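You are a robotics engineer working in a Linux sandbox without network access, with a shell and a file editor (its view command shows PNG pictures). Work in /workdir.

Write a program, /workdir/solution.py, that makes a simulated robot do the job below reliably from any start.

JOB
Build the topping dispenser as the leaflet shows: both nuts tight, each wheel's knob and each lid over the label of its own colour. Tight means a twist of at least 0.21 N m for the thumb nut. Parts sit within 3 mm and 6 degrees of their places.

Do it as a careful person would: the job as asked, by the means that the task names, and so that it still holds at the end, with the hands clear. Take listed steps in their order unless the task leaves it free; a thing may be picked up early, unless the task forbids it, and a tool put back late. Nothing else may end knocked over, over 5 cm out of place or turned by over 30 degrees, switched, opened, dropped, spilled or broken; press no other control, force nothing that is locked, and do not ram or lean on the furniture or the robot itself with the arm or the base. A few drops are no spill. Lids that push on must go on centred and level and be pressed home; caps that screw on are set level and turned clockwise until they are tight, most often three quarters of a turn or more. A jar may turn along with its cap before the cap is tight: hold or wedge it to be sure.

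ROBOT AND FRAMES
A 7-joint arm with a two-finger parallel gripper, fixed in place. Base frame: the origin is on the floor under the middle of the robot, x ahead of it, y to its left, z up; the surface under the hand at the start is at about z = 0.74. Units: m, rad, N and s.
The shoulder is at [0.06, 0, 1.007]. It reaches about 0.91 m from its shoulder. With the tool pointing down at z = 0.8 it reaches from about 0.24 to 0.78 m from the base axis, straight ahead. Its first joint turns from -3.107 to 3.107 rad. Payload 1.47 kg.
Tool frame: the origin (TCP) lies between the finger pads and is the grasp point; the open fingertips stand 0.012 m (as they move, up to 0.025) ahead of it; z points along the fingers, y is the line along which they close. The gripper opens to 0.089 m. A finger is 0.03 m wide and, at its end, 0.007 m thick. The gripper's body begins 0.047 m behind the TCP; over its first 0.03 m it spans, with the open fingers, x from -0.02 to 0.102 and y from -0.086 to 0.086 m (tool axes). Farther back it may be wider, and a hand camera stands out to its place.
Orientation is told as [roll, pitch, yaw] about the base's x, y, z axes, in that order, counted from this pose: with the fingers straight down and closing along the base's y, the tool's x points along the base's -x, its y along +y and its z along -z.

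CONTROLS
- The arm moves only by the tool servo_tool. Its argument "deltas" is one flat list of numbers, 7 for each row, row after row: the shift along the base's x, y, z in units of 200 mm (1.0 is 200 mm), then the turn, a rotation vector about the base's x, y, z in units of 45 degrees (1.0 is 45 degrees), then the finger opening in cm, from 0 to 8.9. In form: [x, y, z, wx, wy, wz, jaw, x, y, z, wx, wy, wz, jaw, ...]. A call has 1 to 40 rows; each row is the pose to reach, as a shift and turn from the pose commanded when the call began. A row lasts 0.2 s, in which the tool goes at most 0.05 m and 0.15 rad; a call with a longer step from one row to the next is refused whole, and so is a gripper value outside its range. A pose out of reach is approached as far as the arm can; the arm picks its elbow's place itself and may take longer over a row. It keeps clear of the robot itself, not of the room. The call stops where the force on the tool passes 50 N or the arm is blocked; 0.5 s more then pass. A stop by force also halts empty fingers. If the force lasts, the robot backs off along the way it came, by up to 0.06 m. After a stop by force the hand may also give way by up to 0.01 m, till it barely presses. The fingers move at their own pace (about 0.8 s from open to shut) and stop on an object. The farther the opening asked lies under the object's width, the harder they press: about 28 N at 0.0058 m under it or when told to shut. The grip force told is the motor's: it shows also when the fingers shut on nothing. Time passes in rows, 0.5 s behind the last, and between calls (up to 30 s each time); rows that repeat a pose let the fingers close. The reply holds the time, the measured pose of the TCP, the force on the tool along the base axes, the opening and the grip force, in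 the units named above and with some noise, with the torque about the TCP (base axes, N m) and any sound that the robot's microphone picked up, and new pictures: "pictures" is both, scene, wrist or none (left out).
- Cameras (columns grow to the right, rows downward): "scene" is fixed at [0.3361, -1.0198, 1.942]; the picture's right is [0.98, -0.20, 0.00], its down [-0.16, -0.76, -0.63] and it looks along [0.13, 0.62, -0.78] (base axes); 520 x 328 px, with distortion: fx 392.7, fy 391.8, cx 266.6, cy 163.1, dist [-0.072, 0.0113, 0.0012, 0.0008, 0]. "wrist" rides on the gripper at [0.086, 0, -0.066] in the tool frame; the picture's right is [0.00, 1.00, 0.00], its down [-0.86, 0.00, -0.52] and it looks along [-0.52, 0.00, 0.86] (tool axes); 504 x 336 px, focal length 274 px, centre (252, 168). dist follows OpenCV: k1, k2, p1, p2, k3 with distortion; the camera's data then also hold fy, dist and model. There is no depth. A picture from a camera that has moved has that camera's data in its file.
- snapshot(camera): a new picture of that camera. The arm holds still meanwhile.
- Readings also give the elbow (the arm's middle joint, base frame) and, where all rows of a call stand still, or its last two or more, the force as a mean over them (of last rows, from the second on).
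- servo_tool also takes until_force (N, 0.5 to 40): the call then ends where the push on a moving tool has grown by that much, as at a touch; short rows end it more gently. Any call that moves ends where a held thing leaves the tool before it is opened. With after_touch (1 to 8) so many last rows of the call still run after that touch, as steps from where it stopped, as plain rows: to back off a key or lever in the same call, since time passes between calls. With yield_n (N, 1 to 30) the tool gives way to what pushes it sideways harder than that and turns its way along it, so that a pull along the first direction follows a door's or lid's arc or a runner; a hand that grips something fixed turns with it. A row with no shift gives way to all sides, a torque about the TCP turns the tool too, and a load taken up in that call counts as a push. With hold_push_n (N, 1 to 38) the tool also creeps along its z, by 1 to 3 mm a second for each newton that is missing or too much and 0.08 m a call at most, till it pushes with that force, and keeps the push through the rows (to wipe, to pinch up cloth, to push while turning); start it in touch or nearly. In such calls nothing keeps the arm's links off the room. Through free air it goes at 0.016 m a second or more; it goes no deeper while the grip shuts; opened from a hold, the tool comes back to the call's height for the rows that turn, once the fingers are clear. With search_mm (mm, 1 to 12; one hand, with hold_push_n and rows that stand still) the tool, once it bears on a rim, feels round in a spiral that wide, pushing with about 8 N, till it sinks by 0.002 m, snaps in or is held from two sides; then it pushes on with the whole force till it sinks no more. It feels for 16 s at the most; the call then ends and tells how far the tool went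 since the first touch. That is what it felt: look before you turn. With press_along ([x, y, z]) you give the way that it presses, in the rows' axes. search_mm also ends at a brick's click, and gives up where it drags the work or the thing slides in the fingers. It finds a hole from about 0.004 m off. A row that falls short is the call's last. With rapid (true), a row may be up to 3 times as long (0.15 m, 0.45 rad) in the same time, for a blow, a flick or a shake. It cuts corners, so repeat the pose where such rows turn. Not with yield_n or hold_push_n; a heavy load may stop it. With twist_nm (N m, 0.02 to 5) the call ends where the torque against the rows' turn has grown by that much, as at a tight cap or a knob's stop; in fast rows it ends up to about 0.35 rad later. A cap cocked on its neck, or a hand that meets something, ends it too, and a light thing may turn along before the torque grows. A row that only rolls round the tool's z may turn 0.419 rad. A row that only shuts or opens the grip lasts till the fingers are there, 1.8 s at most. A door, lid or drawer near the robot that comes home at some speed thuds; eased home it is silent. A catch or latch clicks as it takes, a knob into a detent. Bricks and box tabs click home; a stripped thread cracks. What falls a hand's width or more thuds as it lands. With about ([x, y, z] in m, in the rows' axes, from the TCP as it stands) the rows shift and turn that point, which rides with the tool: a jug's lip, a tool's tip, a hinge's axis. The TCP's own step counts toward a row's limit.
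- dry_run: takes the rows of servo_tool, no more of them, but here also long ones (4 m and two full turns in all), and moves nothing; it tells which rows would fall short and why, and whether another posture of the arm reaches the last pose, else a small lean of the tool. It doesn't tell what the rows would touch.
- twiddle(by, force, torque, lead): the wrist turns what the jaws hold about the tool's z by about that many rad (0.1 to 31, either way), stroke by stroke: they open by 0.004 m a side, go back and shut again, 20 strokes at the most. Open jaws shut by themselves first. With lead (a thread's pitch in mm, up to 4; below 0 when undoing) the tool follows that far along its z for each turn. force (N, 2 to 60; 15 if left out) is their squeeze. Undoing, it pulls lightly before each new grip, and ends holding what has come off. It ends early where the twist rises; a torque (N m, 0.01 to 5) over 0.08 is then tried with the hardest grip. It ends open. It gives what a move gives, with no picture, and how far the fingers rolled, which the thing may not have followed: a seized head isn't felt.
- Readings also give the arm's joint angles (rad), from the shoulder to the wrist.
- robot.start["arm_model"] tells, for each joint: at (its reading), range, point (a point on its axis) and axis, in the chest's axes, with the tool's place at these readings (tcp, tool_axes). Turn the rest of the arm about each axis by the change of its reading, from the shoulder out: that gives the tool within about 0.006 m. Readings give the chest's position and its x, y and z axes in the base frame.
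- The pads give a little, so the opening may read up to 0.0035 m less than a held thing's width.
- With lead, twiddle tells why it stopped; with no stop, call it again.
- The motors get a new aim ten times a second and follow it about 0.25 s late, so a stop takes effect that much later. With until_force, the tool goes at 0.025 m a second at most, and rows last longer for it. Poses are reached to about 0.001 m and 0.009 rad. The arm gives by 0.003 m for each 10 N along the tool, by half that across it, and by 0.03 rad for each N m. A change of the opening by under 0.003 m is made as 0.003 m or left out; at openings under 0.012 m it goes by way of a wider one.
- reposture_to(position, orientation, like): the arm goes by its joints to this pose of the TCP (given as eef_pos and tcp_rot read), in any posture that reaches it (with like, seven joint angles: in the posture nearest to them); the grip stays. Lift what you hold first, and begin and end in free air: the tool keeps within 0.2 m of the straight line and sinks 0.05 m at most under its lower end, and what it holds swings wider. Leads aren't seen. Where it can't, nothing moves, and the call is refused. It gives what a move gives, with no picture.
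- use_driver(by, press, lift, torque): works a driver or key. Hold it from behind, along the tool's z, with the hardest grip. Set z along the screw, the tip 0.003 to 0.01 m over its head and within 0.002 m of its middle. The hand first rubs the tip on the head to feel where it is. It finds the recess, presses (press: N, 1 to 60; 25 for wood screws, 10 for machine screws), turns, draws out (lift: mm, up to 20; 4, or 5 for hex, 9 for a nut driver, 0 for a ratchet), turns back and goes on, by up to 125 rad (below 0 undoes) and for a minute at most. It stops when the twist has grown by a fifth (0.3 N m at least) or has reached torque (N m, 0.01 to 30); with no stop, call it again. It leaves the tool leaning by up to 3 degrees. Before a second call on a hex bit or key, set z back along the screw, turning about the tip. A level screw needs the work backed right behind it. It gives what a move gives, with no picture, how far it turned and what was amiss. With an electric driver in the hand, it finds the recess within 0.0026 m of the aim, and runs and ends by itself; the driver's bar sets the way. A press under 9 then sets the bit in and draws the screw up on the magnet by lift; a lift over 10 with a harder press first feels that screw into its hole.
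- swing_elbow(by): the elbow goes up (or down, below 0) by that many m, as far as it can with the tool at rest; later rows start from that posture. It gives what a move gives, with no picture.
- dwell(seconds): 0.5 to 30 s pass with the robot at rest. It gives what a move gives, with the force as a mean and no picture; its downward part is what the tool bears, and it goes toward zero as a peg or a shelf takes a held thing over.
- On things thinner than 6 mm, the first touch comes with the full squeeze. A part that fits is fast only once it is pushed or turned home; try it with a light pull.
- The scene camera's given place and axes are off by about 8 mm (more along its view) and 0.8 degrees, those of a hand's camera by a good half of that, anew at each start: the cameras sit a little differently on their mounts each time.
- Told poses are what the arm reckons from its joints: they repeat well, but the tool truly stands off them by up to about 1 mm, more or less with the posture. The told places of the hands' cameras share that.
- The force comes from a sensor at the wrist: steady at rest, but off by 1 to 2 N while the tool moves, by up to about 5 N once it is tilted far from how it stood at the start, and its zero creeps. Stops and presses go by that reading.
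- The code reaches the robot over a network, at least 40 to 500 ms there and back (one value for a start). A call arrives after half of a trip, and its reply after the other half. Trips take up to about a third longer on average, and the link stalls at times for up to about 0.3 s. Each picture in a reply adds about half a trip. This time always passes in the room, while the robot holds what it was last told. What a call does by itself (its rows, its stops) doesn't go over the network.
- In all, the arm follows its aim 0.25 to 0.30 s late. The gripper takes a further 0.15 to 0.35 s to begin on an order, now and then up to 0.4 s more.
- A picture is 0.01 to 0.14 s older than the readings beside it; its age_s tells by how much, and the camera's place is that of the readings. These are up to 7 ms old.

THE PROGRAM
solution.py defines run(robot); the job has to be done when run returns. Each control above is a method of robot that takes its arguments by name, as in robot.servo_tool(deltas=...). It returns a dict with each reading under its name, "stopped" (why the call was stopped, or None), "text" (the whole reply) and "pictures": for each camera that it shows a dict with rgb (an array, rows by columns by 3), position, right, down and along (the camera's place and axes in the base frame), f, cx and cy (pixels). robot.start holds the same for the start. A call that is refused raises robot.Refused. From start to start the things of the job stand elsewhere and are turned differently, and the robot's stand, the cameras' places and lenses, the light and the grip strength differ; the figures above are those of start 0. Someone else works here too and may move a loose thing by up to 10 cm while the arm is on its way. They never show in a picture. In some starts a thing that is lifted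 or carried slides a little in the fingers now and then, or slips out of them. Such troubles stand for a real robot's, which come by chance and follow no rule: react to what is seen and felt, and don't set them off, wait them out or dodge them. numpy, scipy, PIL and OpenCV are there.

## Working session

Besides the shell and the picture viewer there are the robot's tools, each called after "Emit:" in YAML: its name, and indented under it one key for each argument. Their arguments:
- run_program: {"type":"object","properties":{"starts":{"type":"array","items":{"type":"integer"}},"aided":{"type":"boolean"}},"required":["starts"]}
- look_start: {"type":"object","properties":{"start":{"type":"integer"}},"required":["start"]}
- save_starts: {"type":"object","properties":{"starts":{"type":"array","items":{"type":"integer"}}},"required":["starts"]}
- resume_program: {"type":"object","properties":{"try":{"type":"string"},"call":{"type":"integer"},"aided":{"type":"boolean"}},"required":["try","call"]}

Start 0 reads:
time_s: 0.0
eef_pos: [0.4581, -0.0658, 0.991]
tcp_rot: [0.0, 0.002, 0.002]
contact_force: [0.0, 0.0, 0.0]
torque: [0.0, 0.0, 0.0]
opening: 0.0887
gripper_force: 0.1
joint angles: [-1.707, -0.922, 1.136, 2.152, 0.806, 1.52, 2.295]
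elbow: [0.1371, 0.212, 1.202]
chest position: [0.0002, -0.0, 1.0071]
chest axes: [[1.0, 0.0001, 0.0], [-0.0001, 1.0, 0.0], [0.0, 0.0, 1.0]]
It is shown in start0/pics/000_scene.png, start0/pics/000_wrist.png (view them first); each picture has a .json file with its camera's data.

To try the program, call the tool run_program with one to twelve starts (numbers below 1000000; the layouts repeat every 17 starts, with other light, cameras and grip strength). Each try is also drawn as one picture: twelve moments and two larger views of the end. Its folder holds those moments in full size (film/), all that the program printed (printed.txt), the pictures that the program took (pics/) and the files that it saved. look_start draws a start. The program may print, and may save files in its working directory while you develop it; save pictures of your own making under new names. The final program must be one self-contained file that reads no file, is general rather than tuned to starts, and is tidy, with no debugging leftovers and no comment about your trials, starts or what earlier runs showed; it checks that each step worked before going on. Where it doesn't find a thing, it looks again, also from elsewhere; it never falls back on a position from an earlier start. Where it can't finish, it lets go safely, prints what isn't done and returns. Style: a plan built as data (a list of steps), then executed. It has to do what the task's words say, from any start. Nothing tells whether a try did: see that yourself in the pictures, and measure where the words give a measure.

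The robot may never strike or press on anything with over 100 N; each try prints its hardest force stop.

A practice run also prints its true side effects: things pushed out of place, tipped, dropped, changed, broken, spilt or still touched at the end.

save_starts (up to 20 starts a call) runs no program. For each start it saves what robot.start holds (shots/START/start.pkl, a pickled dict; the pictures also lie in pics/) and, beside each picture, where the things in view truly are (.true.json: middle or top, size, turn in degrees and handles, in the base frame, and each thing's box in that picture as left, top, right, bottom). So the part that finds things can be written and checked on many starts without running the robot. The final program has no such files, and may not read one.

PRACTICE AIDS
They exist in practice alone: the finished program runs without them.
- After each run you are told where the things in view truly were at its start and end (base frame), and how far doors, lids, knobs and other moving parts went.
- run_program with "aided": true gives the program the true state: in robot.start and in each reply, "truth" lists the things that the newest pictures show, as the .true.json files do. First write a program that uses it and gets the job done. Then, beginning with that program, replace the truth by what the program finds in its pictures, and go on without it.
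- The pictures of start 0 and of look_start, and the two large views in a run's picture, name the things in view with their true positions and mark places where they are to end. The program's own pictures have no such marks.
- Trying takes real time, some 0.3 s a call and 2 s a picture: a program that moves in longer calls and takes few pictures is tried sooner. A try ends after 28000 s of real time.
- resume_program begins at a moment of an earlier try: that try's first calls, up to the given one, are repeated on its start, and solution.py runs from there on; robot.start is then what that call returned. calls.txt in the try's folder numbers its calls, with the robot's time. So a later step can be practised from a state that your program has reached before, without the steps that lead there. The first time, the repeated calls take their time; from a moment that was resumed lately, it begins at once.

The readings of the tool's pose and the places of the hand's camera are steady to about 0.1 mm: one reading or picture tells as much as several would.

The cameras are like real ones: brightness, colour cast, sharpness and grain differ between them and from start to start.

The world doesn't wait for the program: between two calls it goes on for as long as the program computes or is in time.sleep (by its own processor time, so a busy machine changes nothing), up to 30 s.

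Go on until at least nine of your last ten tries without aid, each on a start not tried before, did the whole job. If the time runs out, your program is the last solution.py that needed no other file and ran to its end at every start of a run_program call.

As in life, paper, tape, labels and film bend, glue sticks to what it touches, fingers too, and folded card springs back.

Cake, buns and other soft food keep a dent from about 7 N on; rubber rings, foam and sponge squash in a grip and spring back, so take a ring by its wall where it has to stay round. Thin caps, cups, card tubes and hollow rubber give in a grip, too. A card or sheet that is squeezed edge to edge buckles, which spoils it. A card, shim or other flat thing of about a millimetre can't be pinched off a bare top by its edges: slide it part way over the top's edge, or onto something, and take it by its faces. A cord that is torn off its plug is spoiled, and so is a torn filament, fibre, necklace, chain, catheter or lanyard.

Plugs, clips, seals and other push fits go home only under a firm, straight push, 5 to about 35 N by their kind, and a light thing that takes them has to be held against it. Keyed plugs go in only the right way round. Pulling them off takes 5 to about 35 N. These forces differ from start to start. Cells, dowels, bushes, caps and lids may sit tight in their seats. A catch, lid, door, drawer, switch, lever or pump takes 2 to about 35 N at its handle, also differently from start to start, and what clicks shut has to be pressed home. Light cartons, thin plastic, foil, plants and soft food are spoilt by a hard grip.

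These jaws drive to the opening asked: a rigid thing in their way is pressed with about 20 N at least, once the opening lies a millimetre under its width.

```bash
cd /workdir; ls -laR . | head -50; cat start0/pics/*.json
```

```text
.:
total 16
drwxr-xr-x  4 agent agent 4096 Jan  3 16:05 .
drwxr-xr-x 22 root  root  4096 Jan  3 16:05 ..
drwxr-xr-x  2 agent agent 4096 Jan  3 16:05 pics
drwxr-xr-x  3 agent agent 4096 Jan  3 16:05 start0

./pics:
total 8
drwxr-xr-x 2 agent agent 4096 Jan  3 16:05 .
drwxr-xr-x 4 agent agent 4096 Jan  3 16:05 ..

./start0:
total 12
drwxr-xr-x 3 agent agent 4096 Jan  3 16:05 .
drwxr-xr-x 4 agent agent 4096 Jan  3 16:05 ..
drwxr-xr-x 2 agent agent 4096 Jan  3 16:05 pics

./start0/pics:
total 540
drwxr-xr-x 2 agent agent   4096 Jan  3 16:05 .
drwxr-xr-x 3 agent agent   4096 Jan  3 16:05 ..
-rw-r--r-- 1 agent agent    275 Jan  1  1970 000_scene.json
-rw-r--r-- 1 agent agent 267493 Jan  1  1970 000_scene.png
-rw-r--r-- 1 agent agent    198 Jan  1  1970 000_wrist.json
-rw-r--r-- 1 agent agent 264191 Jan  1  1970 000_wrist.png
{"position": [0.3361, -1.0198, 1.942], "right": [0.9789, -0.2046, 0.0], "down": [-0.1589, -0.7604, -0.6297], "along": [0.1288, 0.6164, -0.7768], "f": 392.7, "cx": 266.6, "cy": 163.1, "fy": 391.8, "dist": [-0.072, 0.0113, 0.0012, 0.0008, 0], "model": "radial", "age_s": 0.094}{"position": [0.3716, -0.0661, 1.0563], "right": [-0.0019, 1.0, -0.0018], "down": [0.8565, 0.0026, 0.5162], "along": [0.5162, -0.0005, -0.8565], "f": 274.3, "cx": 252.0, "cy": 168.0, "age_s": 0.038}
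```

View /workdir/start0/pics/000_scene.png

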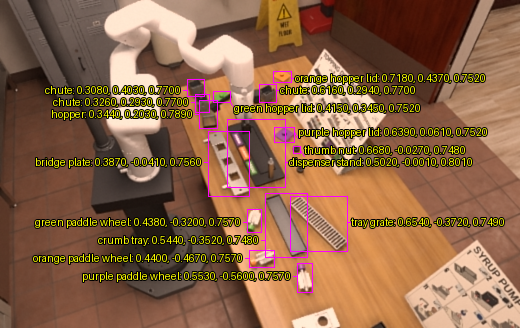

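View /workdir/start0/pics/000_wrist.png

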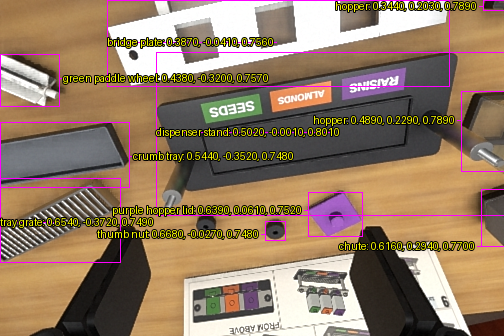

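Emit:
save_starts:
  starts: [0,1,2,3,4,5,6,7,8,9,10,11,12,13,14,15,16]

```text
shots/0: start.pkl, pics/000_scene.true.json, pics/000_wrist.true.json
shots/1: start.pkl, pics/000_scene.true.json, pics/000_wrist.true.json
shots/2: start.pkl, pics/000_scene.true.json, pics/000_wrist.true.json
shots/3: start.pkl, pics/000_scene.true.json, pics/000_wrist.true.json
shots/4: start.pkl, pics/000_scene.true.json, pics/000_wrist.true.json
shots/5: start.pkl, pics/000_scene.true.json, pics/000_wrist.true.json
shots/6: start.pkl, pics/000_scene.true.json, pics/000_wrist.true.json
shots/7: start.pkl, pics/000_scene.true.json, pics/000_wrist.true.json
shots/8: start.pkl, pics/000_scene.true.json, pics/000_wrist.true.json
shots/9: start.pkl, pics/000_scene.true.json, pics/000_wrist.true.json
shots/10: start.pkl, pics/000_scene.true.json, pics/000_wrist.true.json
shots/11: start.pkl, pics/000_scene.true.json, pics/000_wrist.true.json
shots/12: start.pkl, pics/000_scene.true.json, pics/000_wrist.true.json
shots/13: start.pkl, pics/000_scene.true.json, pics/000_wrist.true.json
shots/14: start.pkl, pics/000_scene.true.json, pics/000_wrist.true.json
shots/15: start.pkl, pics/000_scene.true.json, pics/000_wrist.true.json
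shots/16: start.pkl, pics/000_scene.true.json, pics/000_wrist.true.json
```

```bash
cd /workdir; ls -R shots | head -30; ls pics | head; nproc; free -g; python3 -c "import sys,cv2,scipy,numpy;print(sys.version,cv2.__version__,scipy.__version__,numpy.__version__)"; pip list 2>/dev/null
```

```text
shots:
0
1
10
11
12
13
14
15
16
2
3
4
5
6
7
8
9

shots/0:
pics
start.pkl

shots/0/pics:
000_scene.json
000_scene.png
000_scene.true.json
000_wrist.json
000_wrist.png
000_wrist.true.json
2
               total        used        free      shared  buff/cache   available
Mem:               3           0           3           0           0           3
Swap:              0           0           0
3.13.15 (main, Aug  5 2026, 12:25:43) [GCC 15.3.0] 4.12.0 1.16.1 2.3.5
```

```bash
cd /workdir; mkdir -p v; python3 -c "
from PIL import Image
for c in ['scene','wrist']:
    im=Image.open(f'shots/0/pics/000_{c}.png'); im.resize((im.width*3,im.height*3),Image.LANCZOS).save(f'v/{c}.png')
"
```

```text
(no output)
```

View /workdir/v/scene.png

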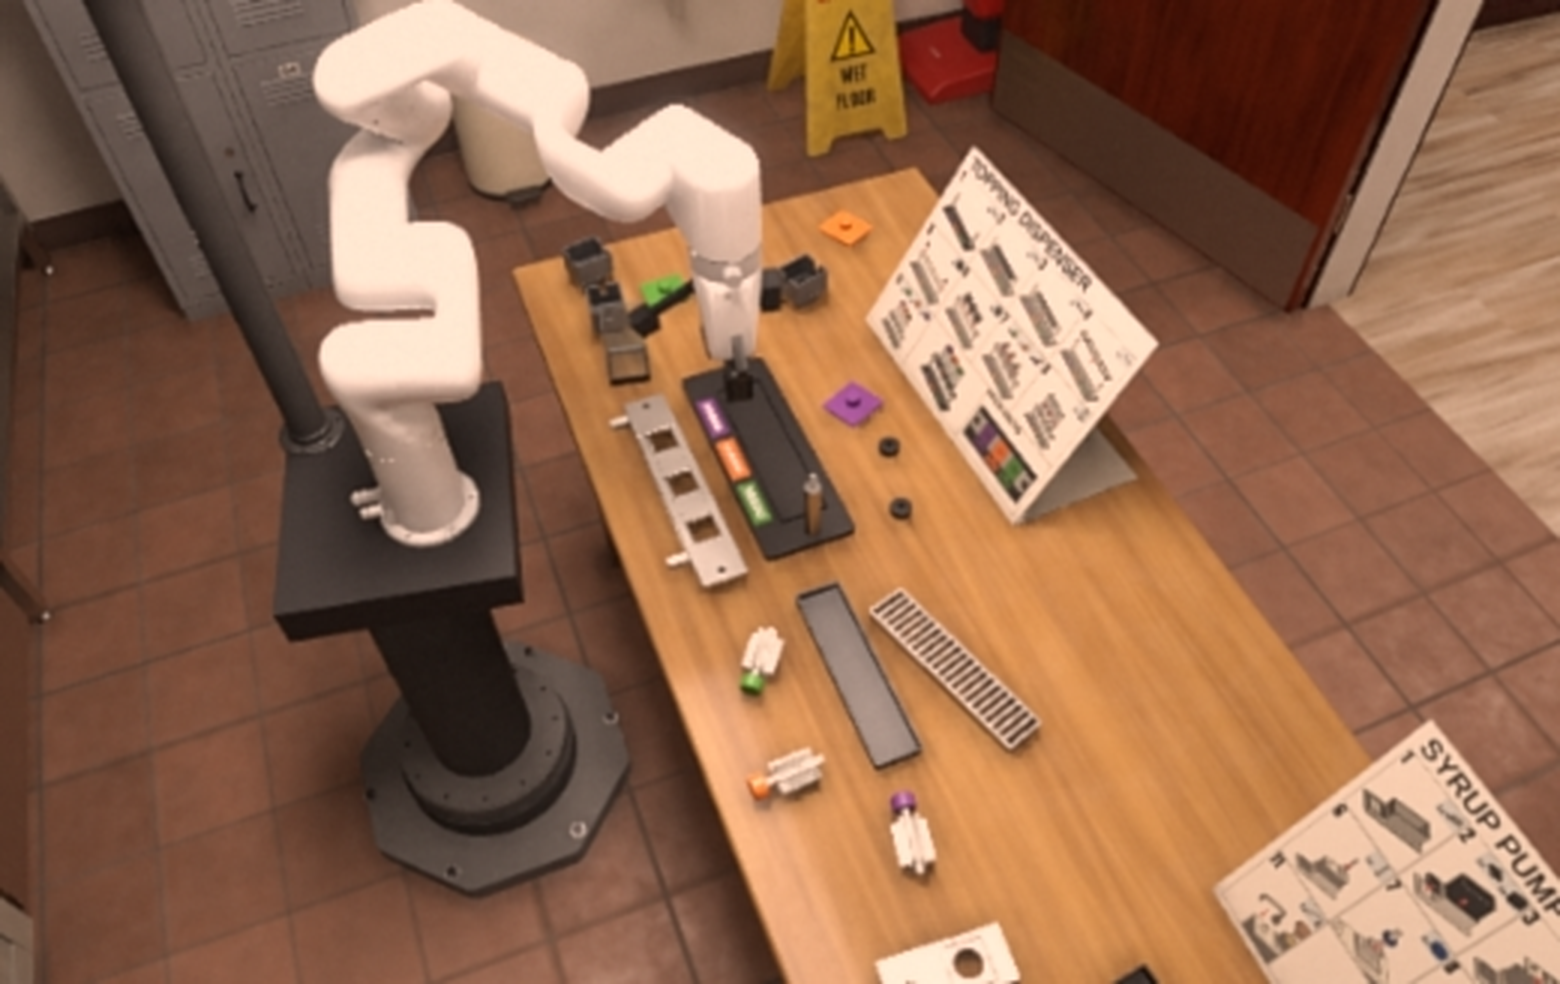

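View /workdir/v/wrist.png

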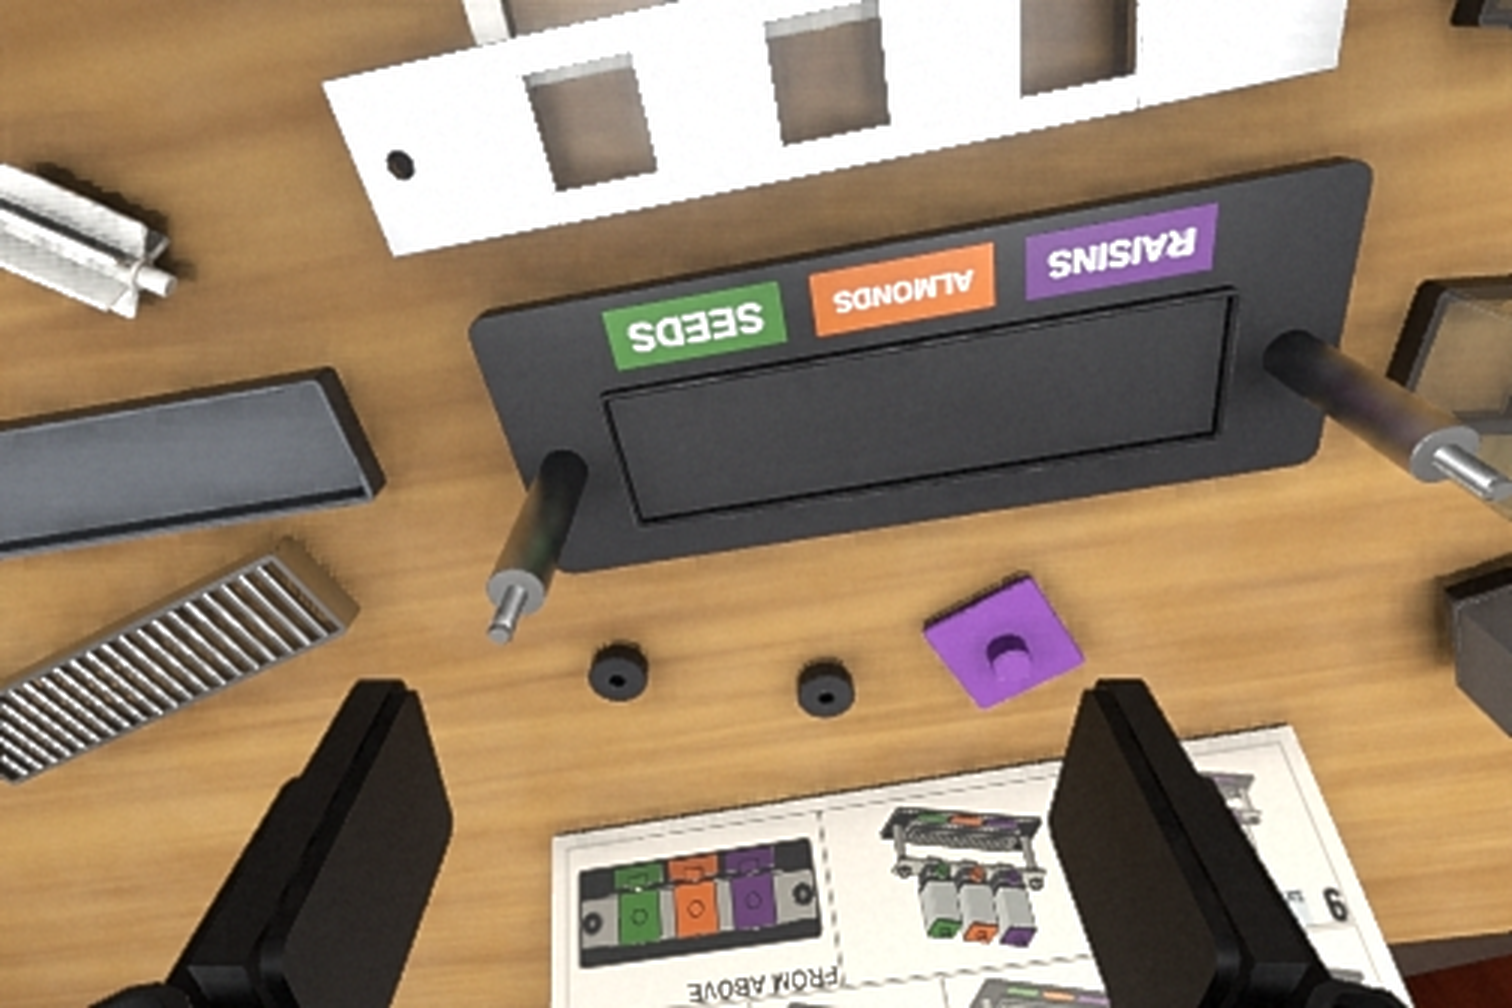

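```bash
cd /workdir; python3 -c "
from PIL import Image
for c in ['scene','wrist']:
  for part,rng in enumerate([range(0,9),range(9,17)]):
    W=Image.new('RGB',(520*3,336*3))
    for k,i in enumerate(rng):
        im=Image.open(f'shots/{i}/pics/000_{c}.png'); W.paste(im,(520*(k%3),336*(k//3)))
    W.save(f'v/all_{c}{part}.png')
"
```

```text
(no output)
```

View /workdir/v/all_scene0.png

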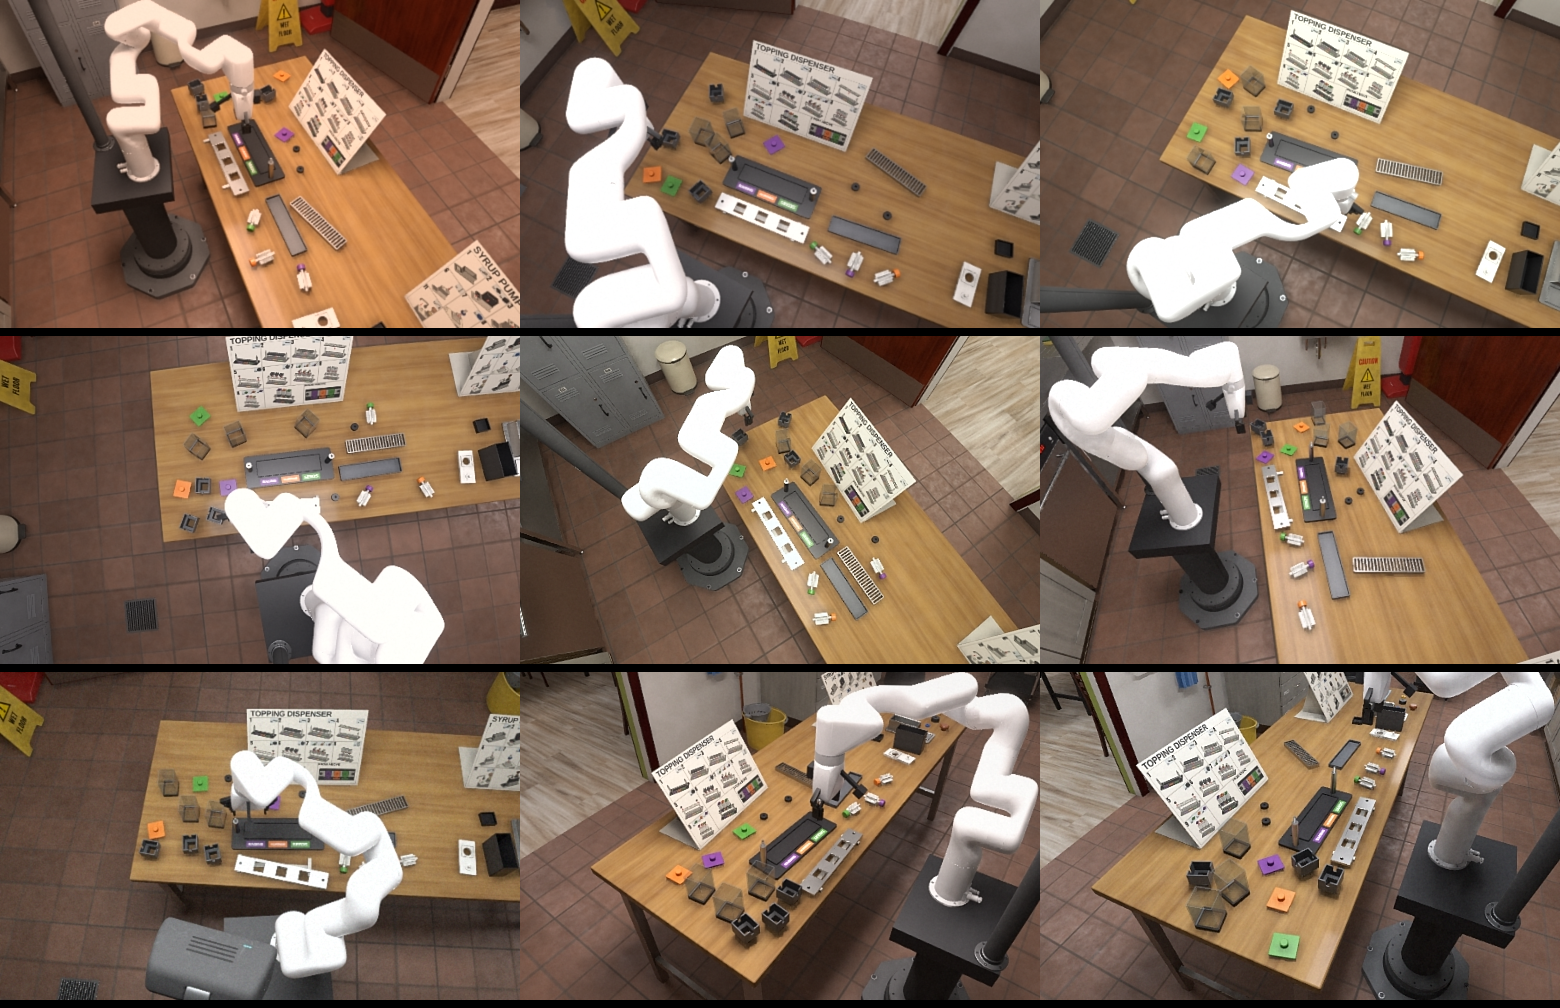

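View /workdir/v/all_wrist0.png

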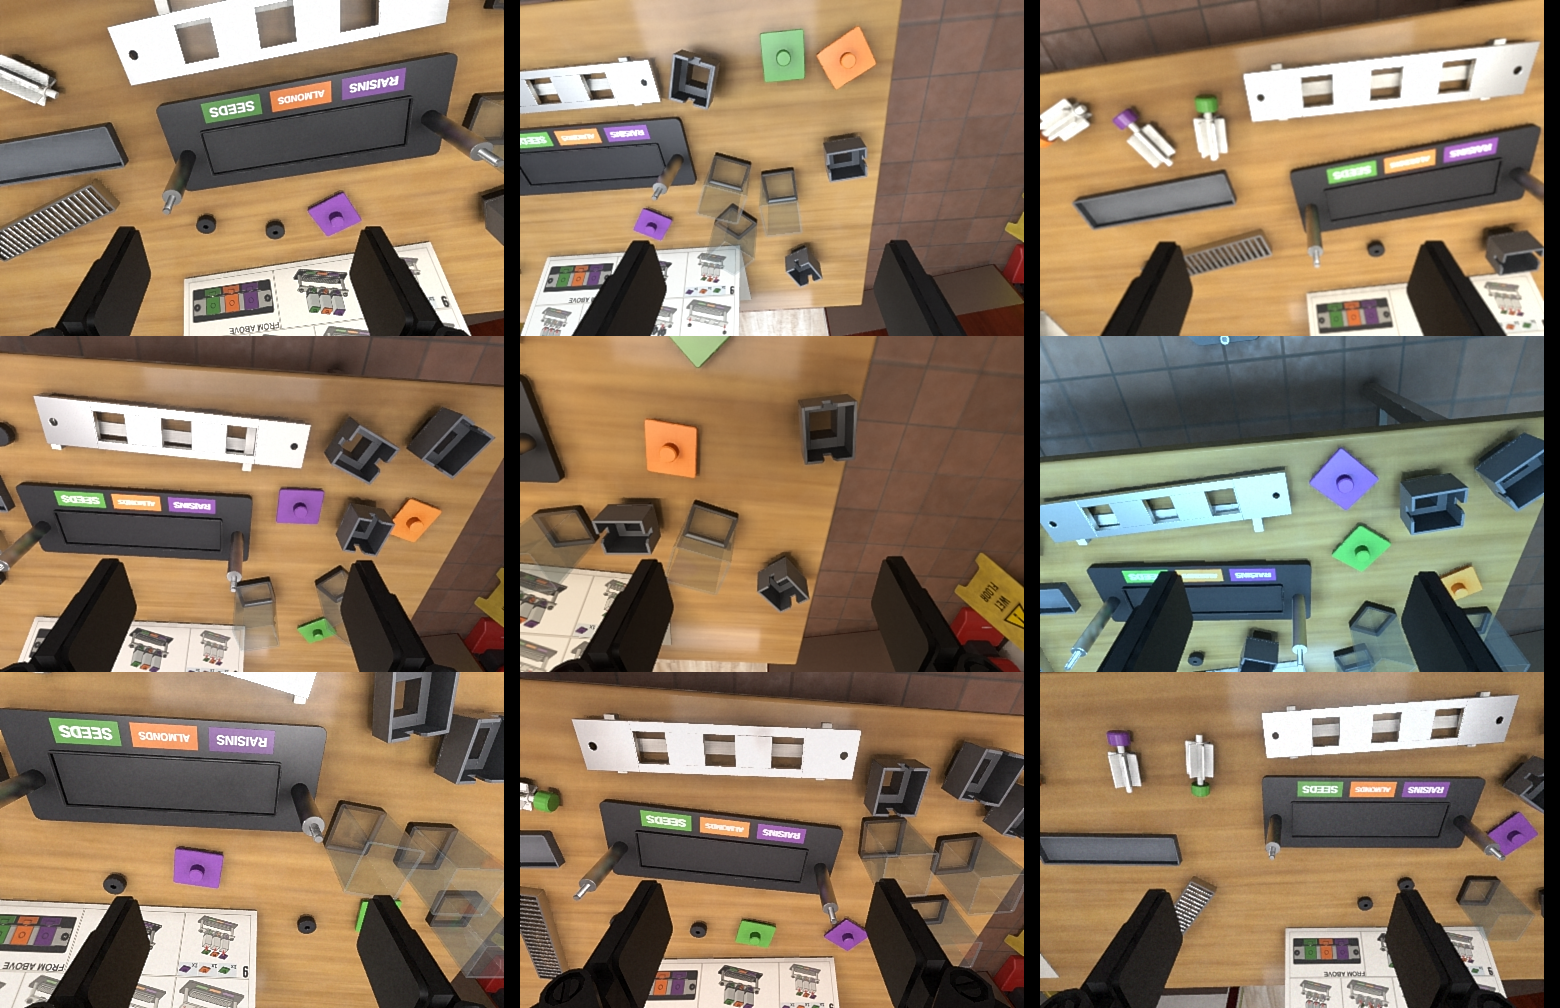

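View /workdir/v/all_scene1.png

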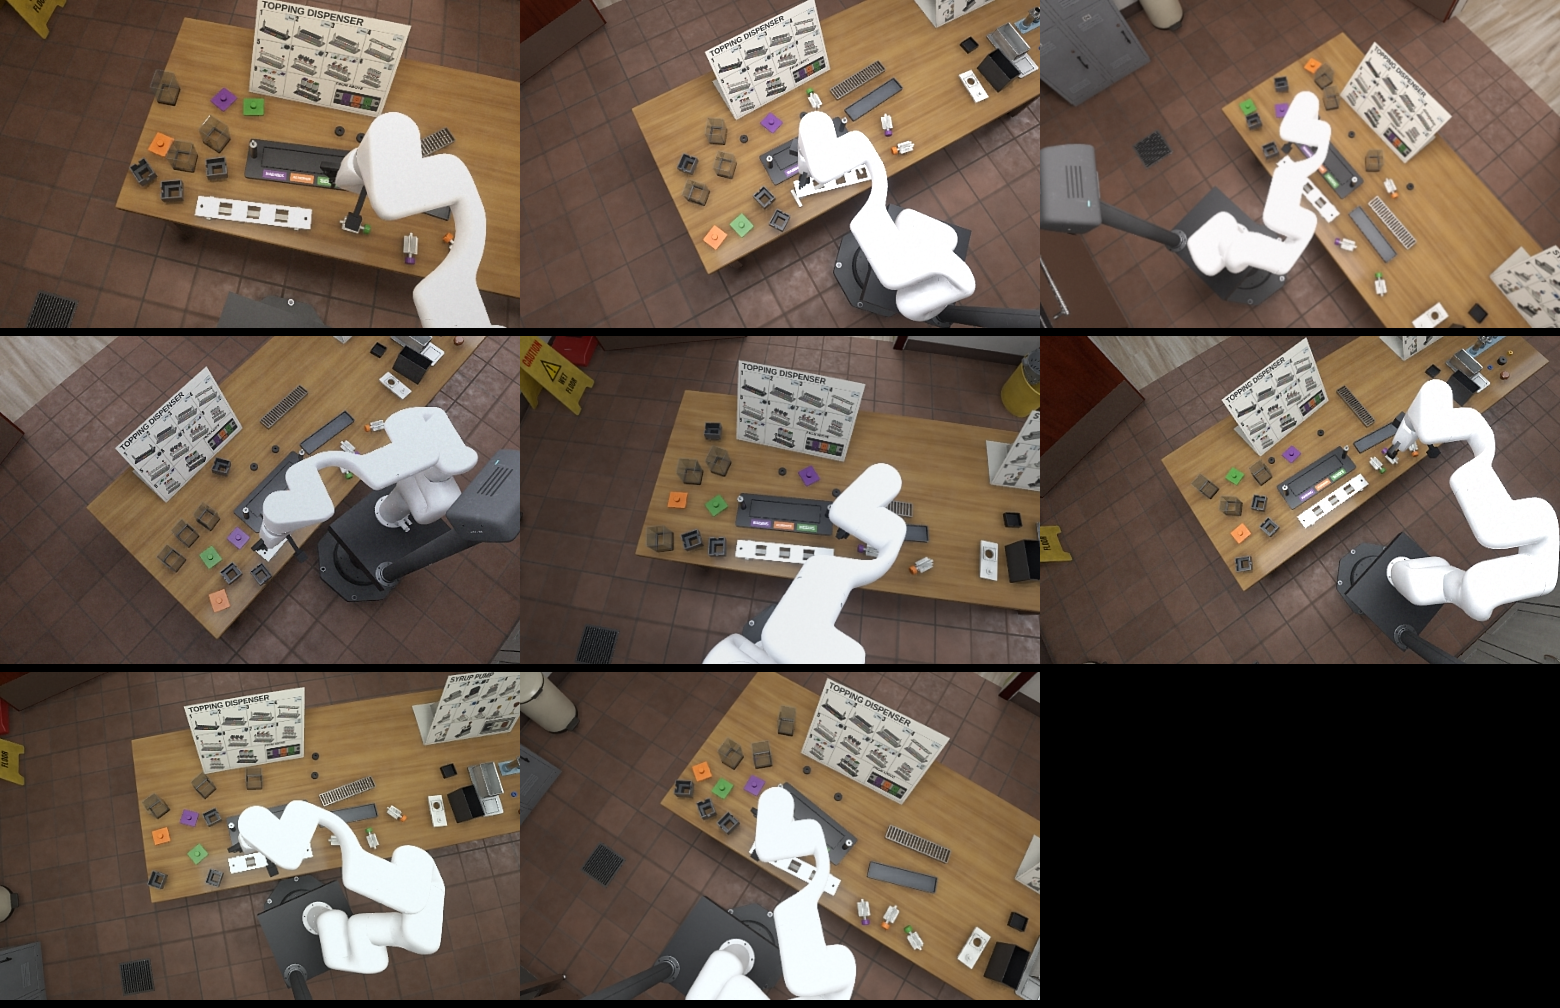

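View /workdir/v/all_wrist1.png

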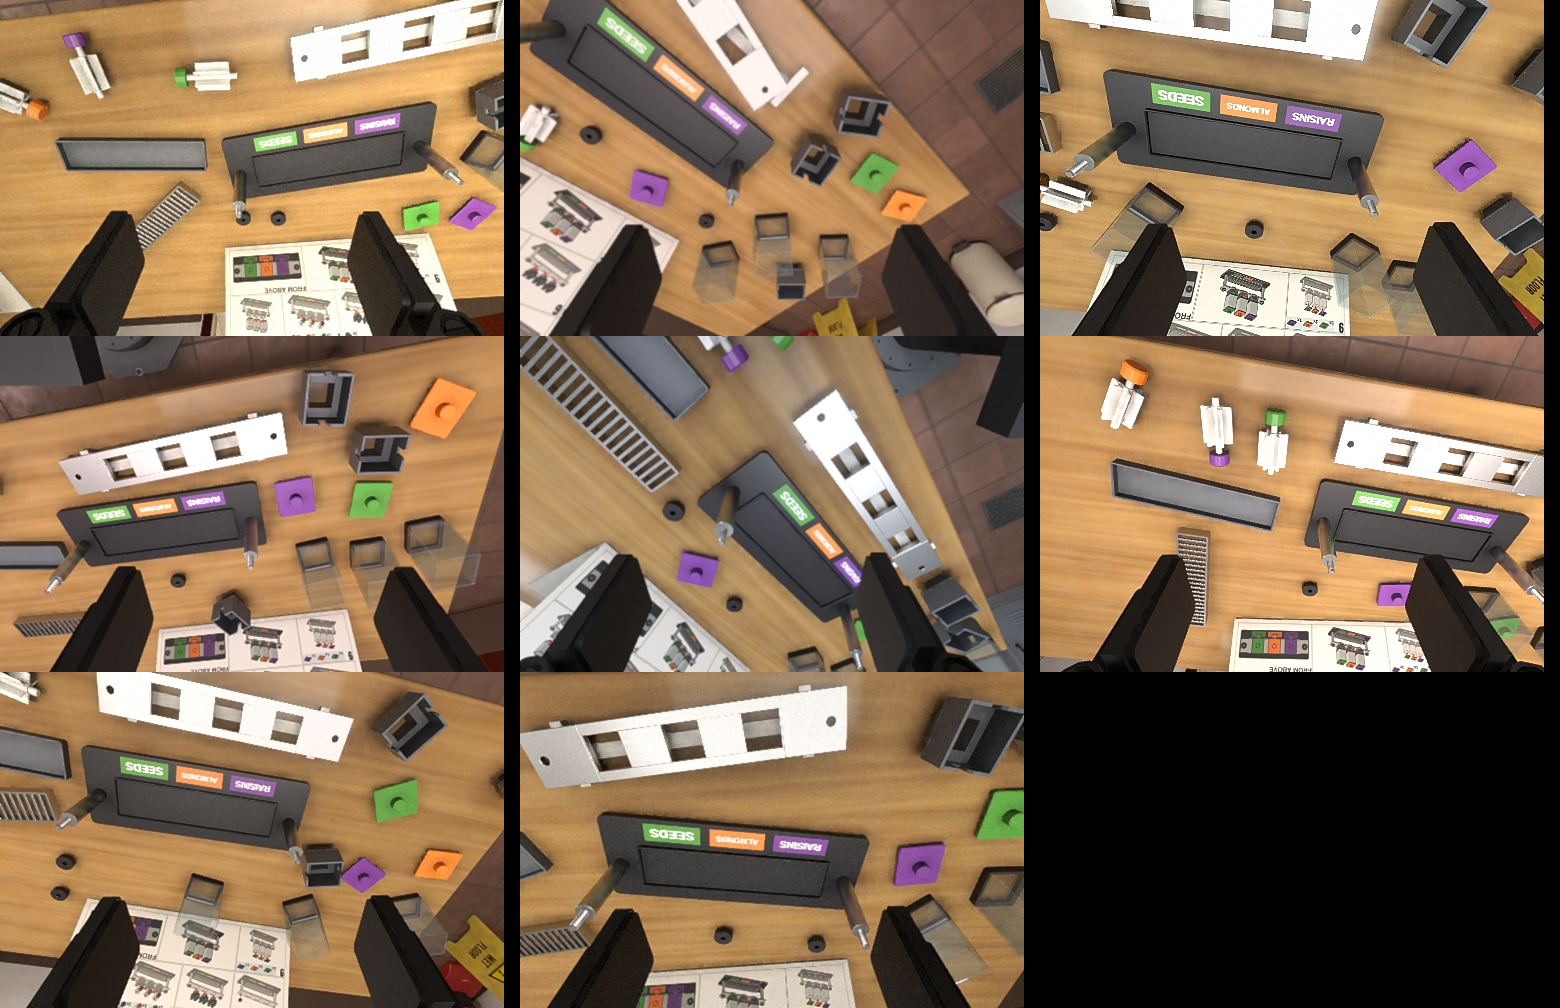

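```bash
cd /workdir; cat > tmp1.py <<'E'
import pickle,numpy as np,cv2,json
d=pickle.load(open('shots/0/start.pkl','rb'))
def ray(p,uv):
    K=np.array([[p['f'],0,p['cx']],[0,p.get('fy',p['f']),p['cy']],[0,0,1]])
    n=cv2.undistortPoints(np.array(uv,float).reshape(-1,1,2),K,np.array(p.get('dist',np.zeros(5)),float)).reshape(-1,2)
    return n[:,:1]*p['right']+n[:,1:]*p['down']+p['along']
def hit(p,uv,z):
    r=ray(p,uv); return p['position']+r*((z-p['position'][2])/r[:,2])[:,None]
s=d['pictures']['scene'];w=d['pictures']['wrist']
print(hit(s,[(289,106),(339,174)],.74)); print(hit(w,[(185,279),(430,243)],.74))
for z in (.9,.95,1.0,1.05): print(z,hit(s,[(325,49),(386,115)],z))
for i in range(17):
    t=json.load(open(f'shots/{i}/pics/000_scene.true.json'))['things']+json.load(open(f'shots/{i}/pics/000_wrist.true.json'))['things']
    dd=pickle.load(open(f'shots/{i}/start.pkl','rb'))
    print(i,dd['eef_pos'],dd['tcp_rot'],dd['joint angles'],dd['chest position'],dd['pictures']['wrist']['f'])
    seen=set()
    for x in t:
        k=(x['name'],tuple(x['centre']))
        if k in seen: continue
        seen.add(k)
        if x['name'] in('dispenser stand','bridge plate','crumb tray'): print('    ',x['name'],x['centre'],x['size'],x['yaw'])
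E
python3 tmp1.py
```

```text
[[ 0.70107641  0.23652595  0.74      ]
 [ 0.79795193 -0.17627344  0.74      ]]
[[ 0.79351197 -0.18520938  0.74      ]
 [ 0.70230273  0.22045102  0.74      ]]
0.9 [[ 0.9033191   0.4047531   0.9       ]
 [ 1.00452289 -0.05373471  0.9       ]]
0.95 [[ 0.8761013   0.33639643  0.95      ]
 [ 0.97244885 -0.10009101  0.95      ]]
1.0 [[ 0.84888349  0.26803975  1.        ]
 [ 0.94037482 -0.14644731  1.        ]]
1.05 [[ 0.82166568  0.19968308  1.05      ]
 [ 0.90830078 -0.19280361  1.05      ]]
0 [0.4581, -0.0658, 0.991] [0.0, 0.002, 0.002] [-1.707, -0.922, 1.136, 2.152, 0.806, 1.52, 2.295] [0.0002, -0.0, 1.0071] 274.3
     dispenser stand [0.502, -0.001, 0.801] [0.336, 0.124, 0.122] -80.0
     crumb tray [0.544, -0.352, 0.748] [0.242, 0.058, 0.016] -80.0
     bridge plate [0.387, -0.041, 0.756] [0.326, 0.058, 0.008] -79.0
1 [0.3671, 0.2817, 1.0905] [0.0, 0.0, 0.002] [0.71, -0.208, 0.028, 1.908, 0.005, 1.442, -2.405] [0.0001, -0.0, 1.007] 274.3
     dispenser stand [0.502, -0.023, 0.801] [0.336, 0.124, 0.122] -86.0
     crumb tray [0.488, -0.381, 0.748] [0.242, 0.058, 0.016] -83.0
     bridge plate [0.384, -0.046, 0.756] [0.326, 0.058, 0.008] -85.0
2 [0.45, -0.1905, 1.0223] [0.0, 0.0, 0.0] [-0.866, -0.161, 0.384, 2.042, 0.063, 1.248, 2.634] [0.0002, -0.0002, 1.007] 274.3
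     dispenser stand [0.592, -0.021, 0.801] [0.336, 0.124, 0.122] -78.0
     crumb tray [0.621, -0.402, 0.748] [0.242, 0.058, 0.016] -78.0
     bridge plate [0.442, -0.083, 0.756] [0.326, 0.058, 0.008] -84.0
3 [0.408, 0.1766, 1.0267] [0.0, 0.0, 0.0] [1.286, -0.401, -0.693, 2.164, -0.262, 1.302, -2.436] [0.0002, 0.0, 1.0069] 274.3
     dispenser stand [0.571, 0.013, 0.801] [0.336, 0.124, 0.122] -93.0
     crumb tray [0.512, -0.297, 0.748] [0.242, 0.058, 0.016] -91.0
     bridge plate [0.425, 0.089, 0.756] [0.326, 0.058, 0.008] -96.0
4 [0.4512, 0.1025, 0.9923] [0.0, 0.0, 0.0] [1.651, -0.702, -1.117, 2.169, -0.634, 1.372, -2.349] [-0.0001, -0.0001, 1.0072] 274.3
     dispenser stand [0.448, -0.324, 0.801] [0.336, 0.124, 0.122] -93.0
     crumb tray [0.397, -0.636, 0.748] [0.242, 0.058, 0.016] -95.0
     bridge plate [0.321, -0.306, 0.756] [0.326, 0.058, 0.008] 84.0
5 [0.3124, 0.2287, 0.9902] [0.0, 0.0, -0.002] [0.775, -0.457, -0.035, 2.41, -0.016, 1.189, -2.389] [0.0001, -0.0001, 1.007] 274.3
     dispenser stand [0.569, 0.089, 0.801] [0.336, 0.124, 0.122] -89.0
     crumb tray [0.589, -0.253, 0.748] [0.242, 0.058, 0.016] -86.0
     bridge plate [0.407, 0.061, 0.756] [0.326, 0.058, 0.008] -82.0
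6 [0.4509, 0.1073, 0.9857] [0.0, 0.0, 0.0] [1.651, -0.679, -1.127, 2.185, -0.621, 1.34, -2.351] [-0.0, 0.0001, 1.007] 274.3
     dispenser stand [0.462, 0.014, 0.801] [0.336, 0.124, 0.122] -93.0
     crumb tray [0.427, -0.294, 0.748] [0.242, 0.058, 0.016] 84.0
     bridge plate [0.313, 0.01, 0.756] [0.326, 0.058, 0.008] -105.0
7 [0.4353, 0.1366, 1.0144] [0.0, 0.002, 0.0] [1.637, -0.621, -1.031, 2.145, -0.532, 1.381, -2.328] [0.0002, 0.0001, 1.0069] 274.3
     dispenser stand [0.574, 0.067, 0.801] [0.336, 0.124, 0.122] -98.0
     crumb tray [0.569, -0.305, 0.748] [0.242, 0.058, 0.016] -90.0
     bridge plate [0.425, 0.077, 0.756] [0.326, 0.058, 0.008] -92.0
8 [0.3777, -0.1041, 1.079] [0.0, -0.002, 0.0] [-1.606, -0.885, 0.798, 2.133, 0.593, 1.691, 2.192] [-0.0001, 0.0, 1.0069] 274.3
     dispenser stand [0.484, 0.022, 0.801] [0.336, 0.124, 0.122] -90.0
     crumb tray [0.555, -0.42, 0.748] [0.242, 0.058, 0.016] 90.0
     bridge plate [0.352, 0.024, 0.756] [0.326, 0.058, 0.008] -86.0
9 [0.4338, 0.0056, 1.0832] [-0.002, 0.002, 0.0] [1.374, -0.764, -0.909, 2.018, -0.581, 1.646, -2.562] [-0.0001, -0.0001, 1.0071] 274.3
     dispenser stand [0.571, 0.134, 0.801] [0.336, 0.124, 0.122] -79.0
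     crumb tray [0.572, -0.19, 0.748] [0.242, 0.058, 0.016] -90.0
     bridge plate [0.386, 0.224, 0.756] [0.326, 0.058, 0.008] -78.0
10 [0.4585, -0.0637, 1.0851] [0.0, 0.0, 0.002] [-1.67, -0.763, 1.021, 1.918, 0.634, 1.665, 2.407] [0.0002, 0.0001, 1.0069] 274.3
     dispenser stand [0.501, -0.221, 0.801] [0.336, 0.124, 0.122] -132.0
     crumb tray [0.326, -0.501, 0.748] [0.242, 0.058, 0.016] -126.0
     bridge plate [0.358, -0.154, 0.755] [0.326, 0.058, 0.008] -146.0
11 [0.4819, 0.0027, 1.017] [-0.002, 0.0, -0.002] [1.48, -0.677, -1.154, 2.056, -0.618, 1.433, -2.615] [-0.0, 0.0001, 1.007] 274.3
     dispenser stand [0.555, -0.061, 0.801] [0.336, 0.124, 0.122] -100.0
     crumb tray [0.438, -0.396, 0.748] [0.242, 0.058, 0.016] -103.0
     bridge plate [0.406, -0.081, 0.756] [0.326, 0.058, 0.008] -98.0
12 [0.194, 0.4437, 1.0695] [0.0, 0.0, 0.0] [1.258, -0.054, 0.021, 1.808, 0.0, 1.388, -1.864] [-0.0, -0.0001, 1.0071] 274.3
     dispenser stand [0.388, 0.289, 0.801] [0.336, 0.124, 0.122] -80.0
     crumb tray [0.454, -0.025, 0.748] [0.242, 0.058, 0.016] -90.0
     bridge plate [0.256, 0.323, 0.756] [0.326, 0.058, 0.008] -78.0
13 [0.1392, -0.4362, 1.0089] [-0.002, 0.0, -0.002] [-1.395, -0.113, 0.003, 2.046, 0.0, 1.208, 1.752] [0.0001, 0.0001, 1.007] 274.3
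     dispenser stand [0.343, -0.383, 0.801] [0.336, 0.124, 0.122] -143.0
     crumb tray [0.024, -0.592, 0.748] [0.242, 0.058, 0.016] -142.0
     bridge plate [0.249, -0.28, 0.756] [0.326, 0.058, 0.008] -143.0
14 [0.3948, -0.2409, 1.0404] [0.0, 0.0, -0.002] [-0.691, -0.225, 0.061, 2.066, 0.014, 1.3, 2.508] [0.0001, -0.0, 1.007] 274.3
     dispenser stand [0.579, -0.049, 0.801] [0.336, 0.124, 0.122] -101.0
     crumb tray [0.516, -0.386, 0.748] [0.242, 0.058, 0.016] -106.0
     bridge plate [0.456, -0.022, 0.756] [0.326, 0.058, 0.008] -100.0
15 [0.3841, 0.1068, 1.0862] [0.0, 0.0, -0.002] [1.319, -0.668, -0.693, 2.117, -0.407, 1.571, -2.398] [0.0001, 0.0002, 1.0069] 274.3
     dispenser stand [0.476, 0.024, 0.801] [0.336, 0.124, 0.122] -100.0
     crumb tray [0.382, -0.278, 0.748] [0.242, 0.058, 0.016] -103.0
     bridge plate [0.348, 0.078, 0.756] [0.326, 0.058, 0.008] -102.0
16 [0.4537, 0.0905, 0.9877] [0.0, 0.0, -0.002] [1.628, -0.712, -1.126, 2.18, -0.648, 1.367, -2.368] [0.0001, -0.0001, 1.007] 274.3
     dispenser stand [0.588, 0.048, 0.801] [0.336, 0.124, 0.122] -96.0
     crumb tray [0.604, -0.324, 0.748] [0.242, 0.058, 0.016] -70.0
     bridge plate [0.425, 0.008, 0.756] [0.326, 0.058, 0.008] -83.0
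```

Emit:
look_start:
  start: 1

```text
time_s: 0.0
eef_pos: [0.3671, 0.2817, 1.0905]
tcp_rot: [0.0, 0.0, 0.002]
contact_force: [0.0, 0.0, 0.0]
torque: [0.0, 0.0, 0.0]
opening: 0.089
gripper_force: 0.1
joint angles: [0.71, -0.208, 0.028, 1.908, 0.005, 1.442, -2.405]
elbow: [0.0521, -0.0049, 1.3048]
chest position: [0.0001, -0.0, 1.007]
chest axes: [[1.0, 0.0, 0.0], [0.0, 1.0, 0.0], [0.0, 0.0, 1.0]]
pictures: runs/002_start1/pics/000_scene.png, runs/002_start1/pics/000_wrist.png
```

View /workdir/runs/002_start1/pics/000_scene.png

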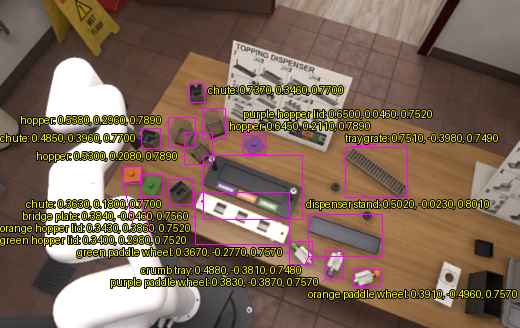

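```bash
cd /workdir; mkdir -p dev; cat > dev/base.py <<'E'
import numpy as np, cv2, pickle, json
from scipy.spatial.transform import Rotation as Rot
R0=np.diag([-1.,1,-1])
def Rof(rpy): return Rot.from_euler('xyz',rpy).as_matrix()@R0
def rpy_of(R): return Rot.from_matrix(R@R0).as_euler('xyz')
def Rz(a): return Rot.from_euler('z',a).as_matrix()
def Ry(a): return Rot.from_euler('y',a).as_matrix()
def Rx(a): return Rot.from_euler('x',a).as_matrix()
class Arm:
    def __init__(s,robot):
        s.r=robot; s.last=robot.start; s.p=np.array(robot.start['eef_pos'],float); s.R=Rof(robot.start['tcp_rot']); s.jaw=8.9; s.n=0
    def sync(s):
        s.p=np.array(s.last['eef_pos'],float); s.R=Rof(s.last['tcp_rot'])
    def go(s,p=None,R=None,jaw=None,step=0.045,astep=0.14,hold=0,**kw):
        p=s.p if p is None else np.array(p,float); R=s.R if R is None else R
        if jaw is not None: s.jaw=jaw
        while True:
            dp=p-s.p; rv=Rot.from_matrix(R@s.R.T).as_rotvec()
            n=max(1,int(np.ceil(max(np.linalg.norm(dp)/step,np.linalg.norm(rv)/astep))))
            m=min(n,40-hold)
            rows=[]
            for i in list(range(1,m+1))+[m]*hold:
                rows+=list(dp*i/n/0.2)+list(rv*i/n/(np.pi/4))+[s.jaw]
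            s.last=s.r.servo_tool(deltas=[float(x) for x in rows],**kw)
            if s.last['stopped']:
                print('STOP',s.last['text']); s.sync(); return s.last
            s.p=s.p+dp*m/n; s.R=Rot.from_rotvec(rv*m/n).as_matrix()@s.R
            if m==n: break
        e=np.linalg.norm(np.array(s.last['eef_pos'])-p)
        if e>0.003: print('short',e,s.last['text'])
        return s.last
    def snap(s,name,cam='wrist'):
        r=s.r.snapshot(camera=cam)
        pickle.dump(r,open(f'{name}.pkl','wb'))
        return r
    def campose(s,pos,along,down):
        along=np.array(along,float);along/=np.linalg.norm(along)
        down=np.array(down,float);down-=along*(down@along);down/=np.linalg.norm(down)
        right=np.cross(down,along)
        a=np.arctan2(.5162,.8565)
        C=np.array([[0,1,0],[-np.cos(a),0,-np.sin(a)],[-np.sin(a),0,np.cos(a)]]).T
        R=np.array([right,down,along]).T@C.T
        return np.array(pos)-R@np.array([.086,0,-.066]),R
E
cat > dev/t1.py <<'E'
def run(robot):
    a=Arm(robot)
    # leaflet frame
    b0=np.array([.702,.22,.74]); b1=np.array([.7935,-.185,.74]); u=(b1-b0)/np.linalg.norm(b1-b0)
    fw=np.array([-u[1],u[0],0]); top=np.array([.85,.27,1.0]); v=top-b0; v-=u*(v@u); H=np.linalg.norm(v); v/=H
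    nrm=np.cross(u,v)
    print(u,v,nrm,H)
    W=np.linalg.norm(b1-b0)
    a.go([.46,0,1.1])
    k=0
    for fv in (.78,.48,.2):
        for fu in ((.14,.38,.62,.86) if fv!=.48 else (.86,.62,.38,.14)):
            c=b0+u*W*fu+v*H*fv
            p,R=a.campose(c+nrm*.16,-nrm,v)
            a.go(p,R)
            r=a.snap(f'leaf{k}');k+=1
            print(r['text'])
E
cat dev/base.py dev/t1.py > solution.py
```

```text
(no output)
```

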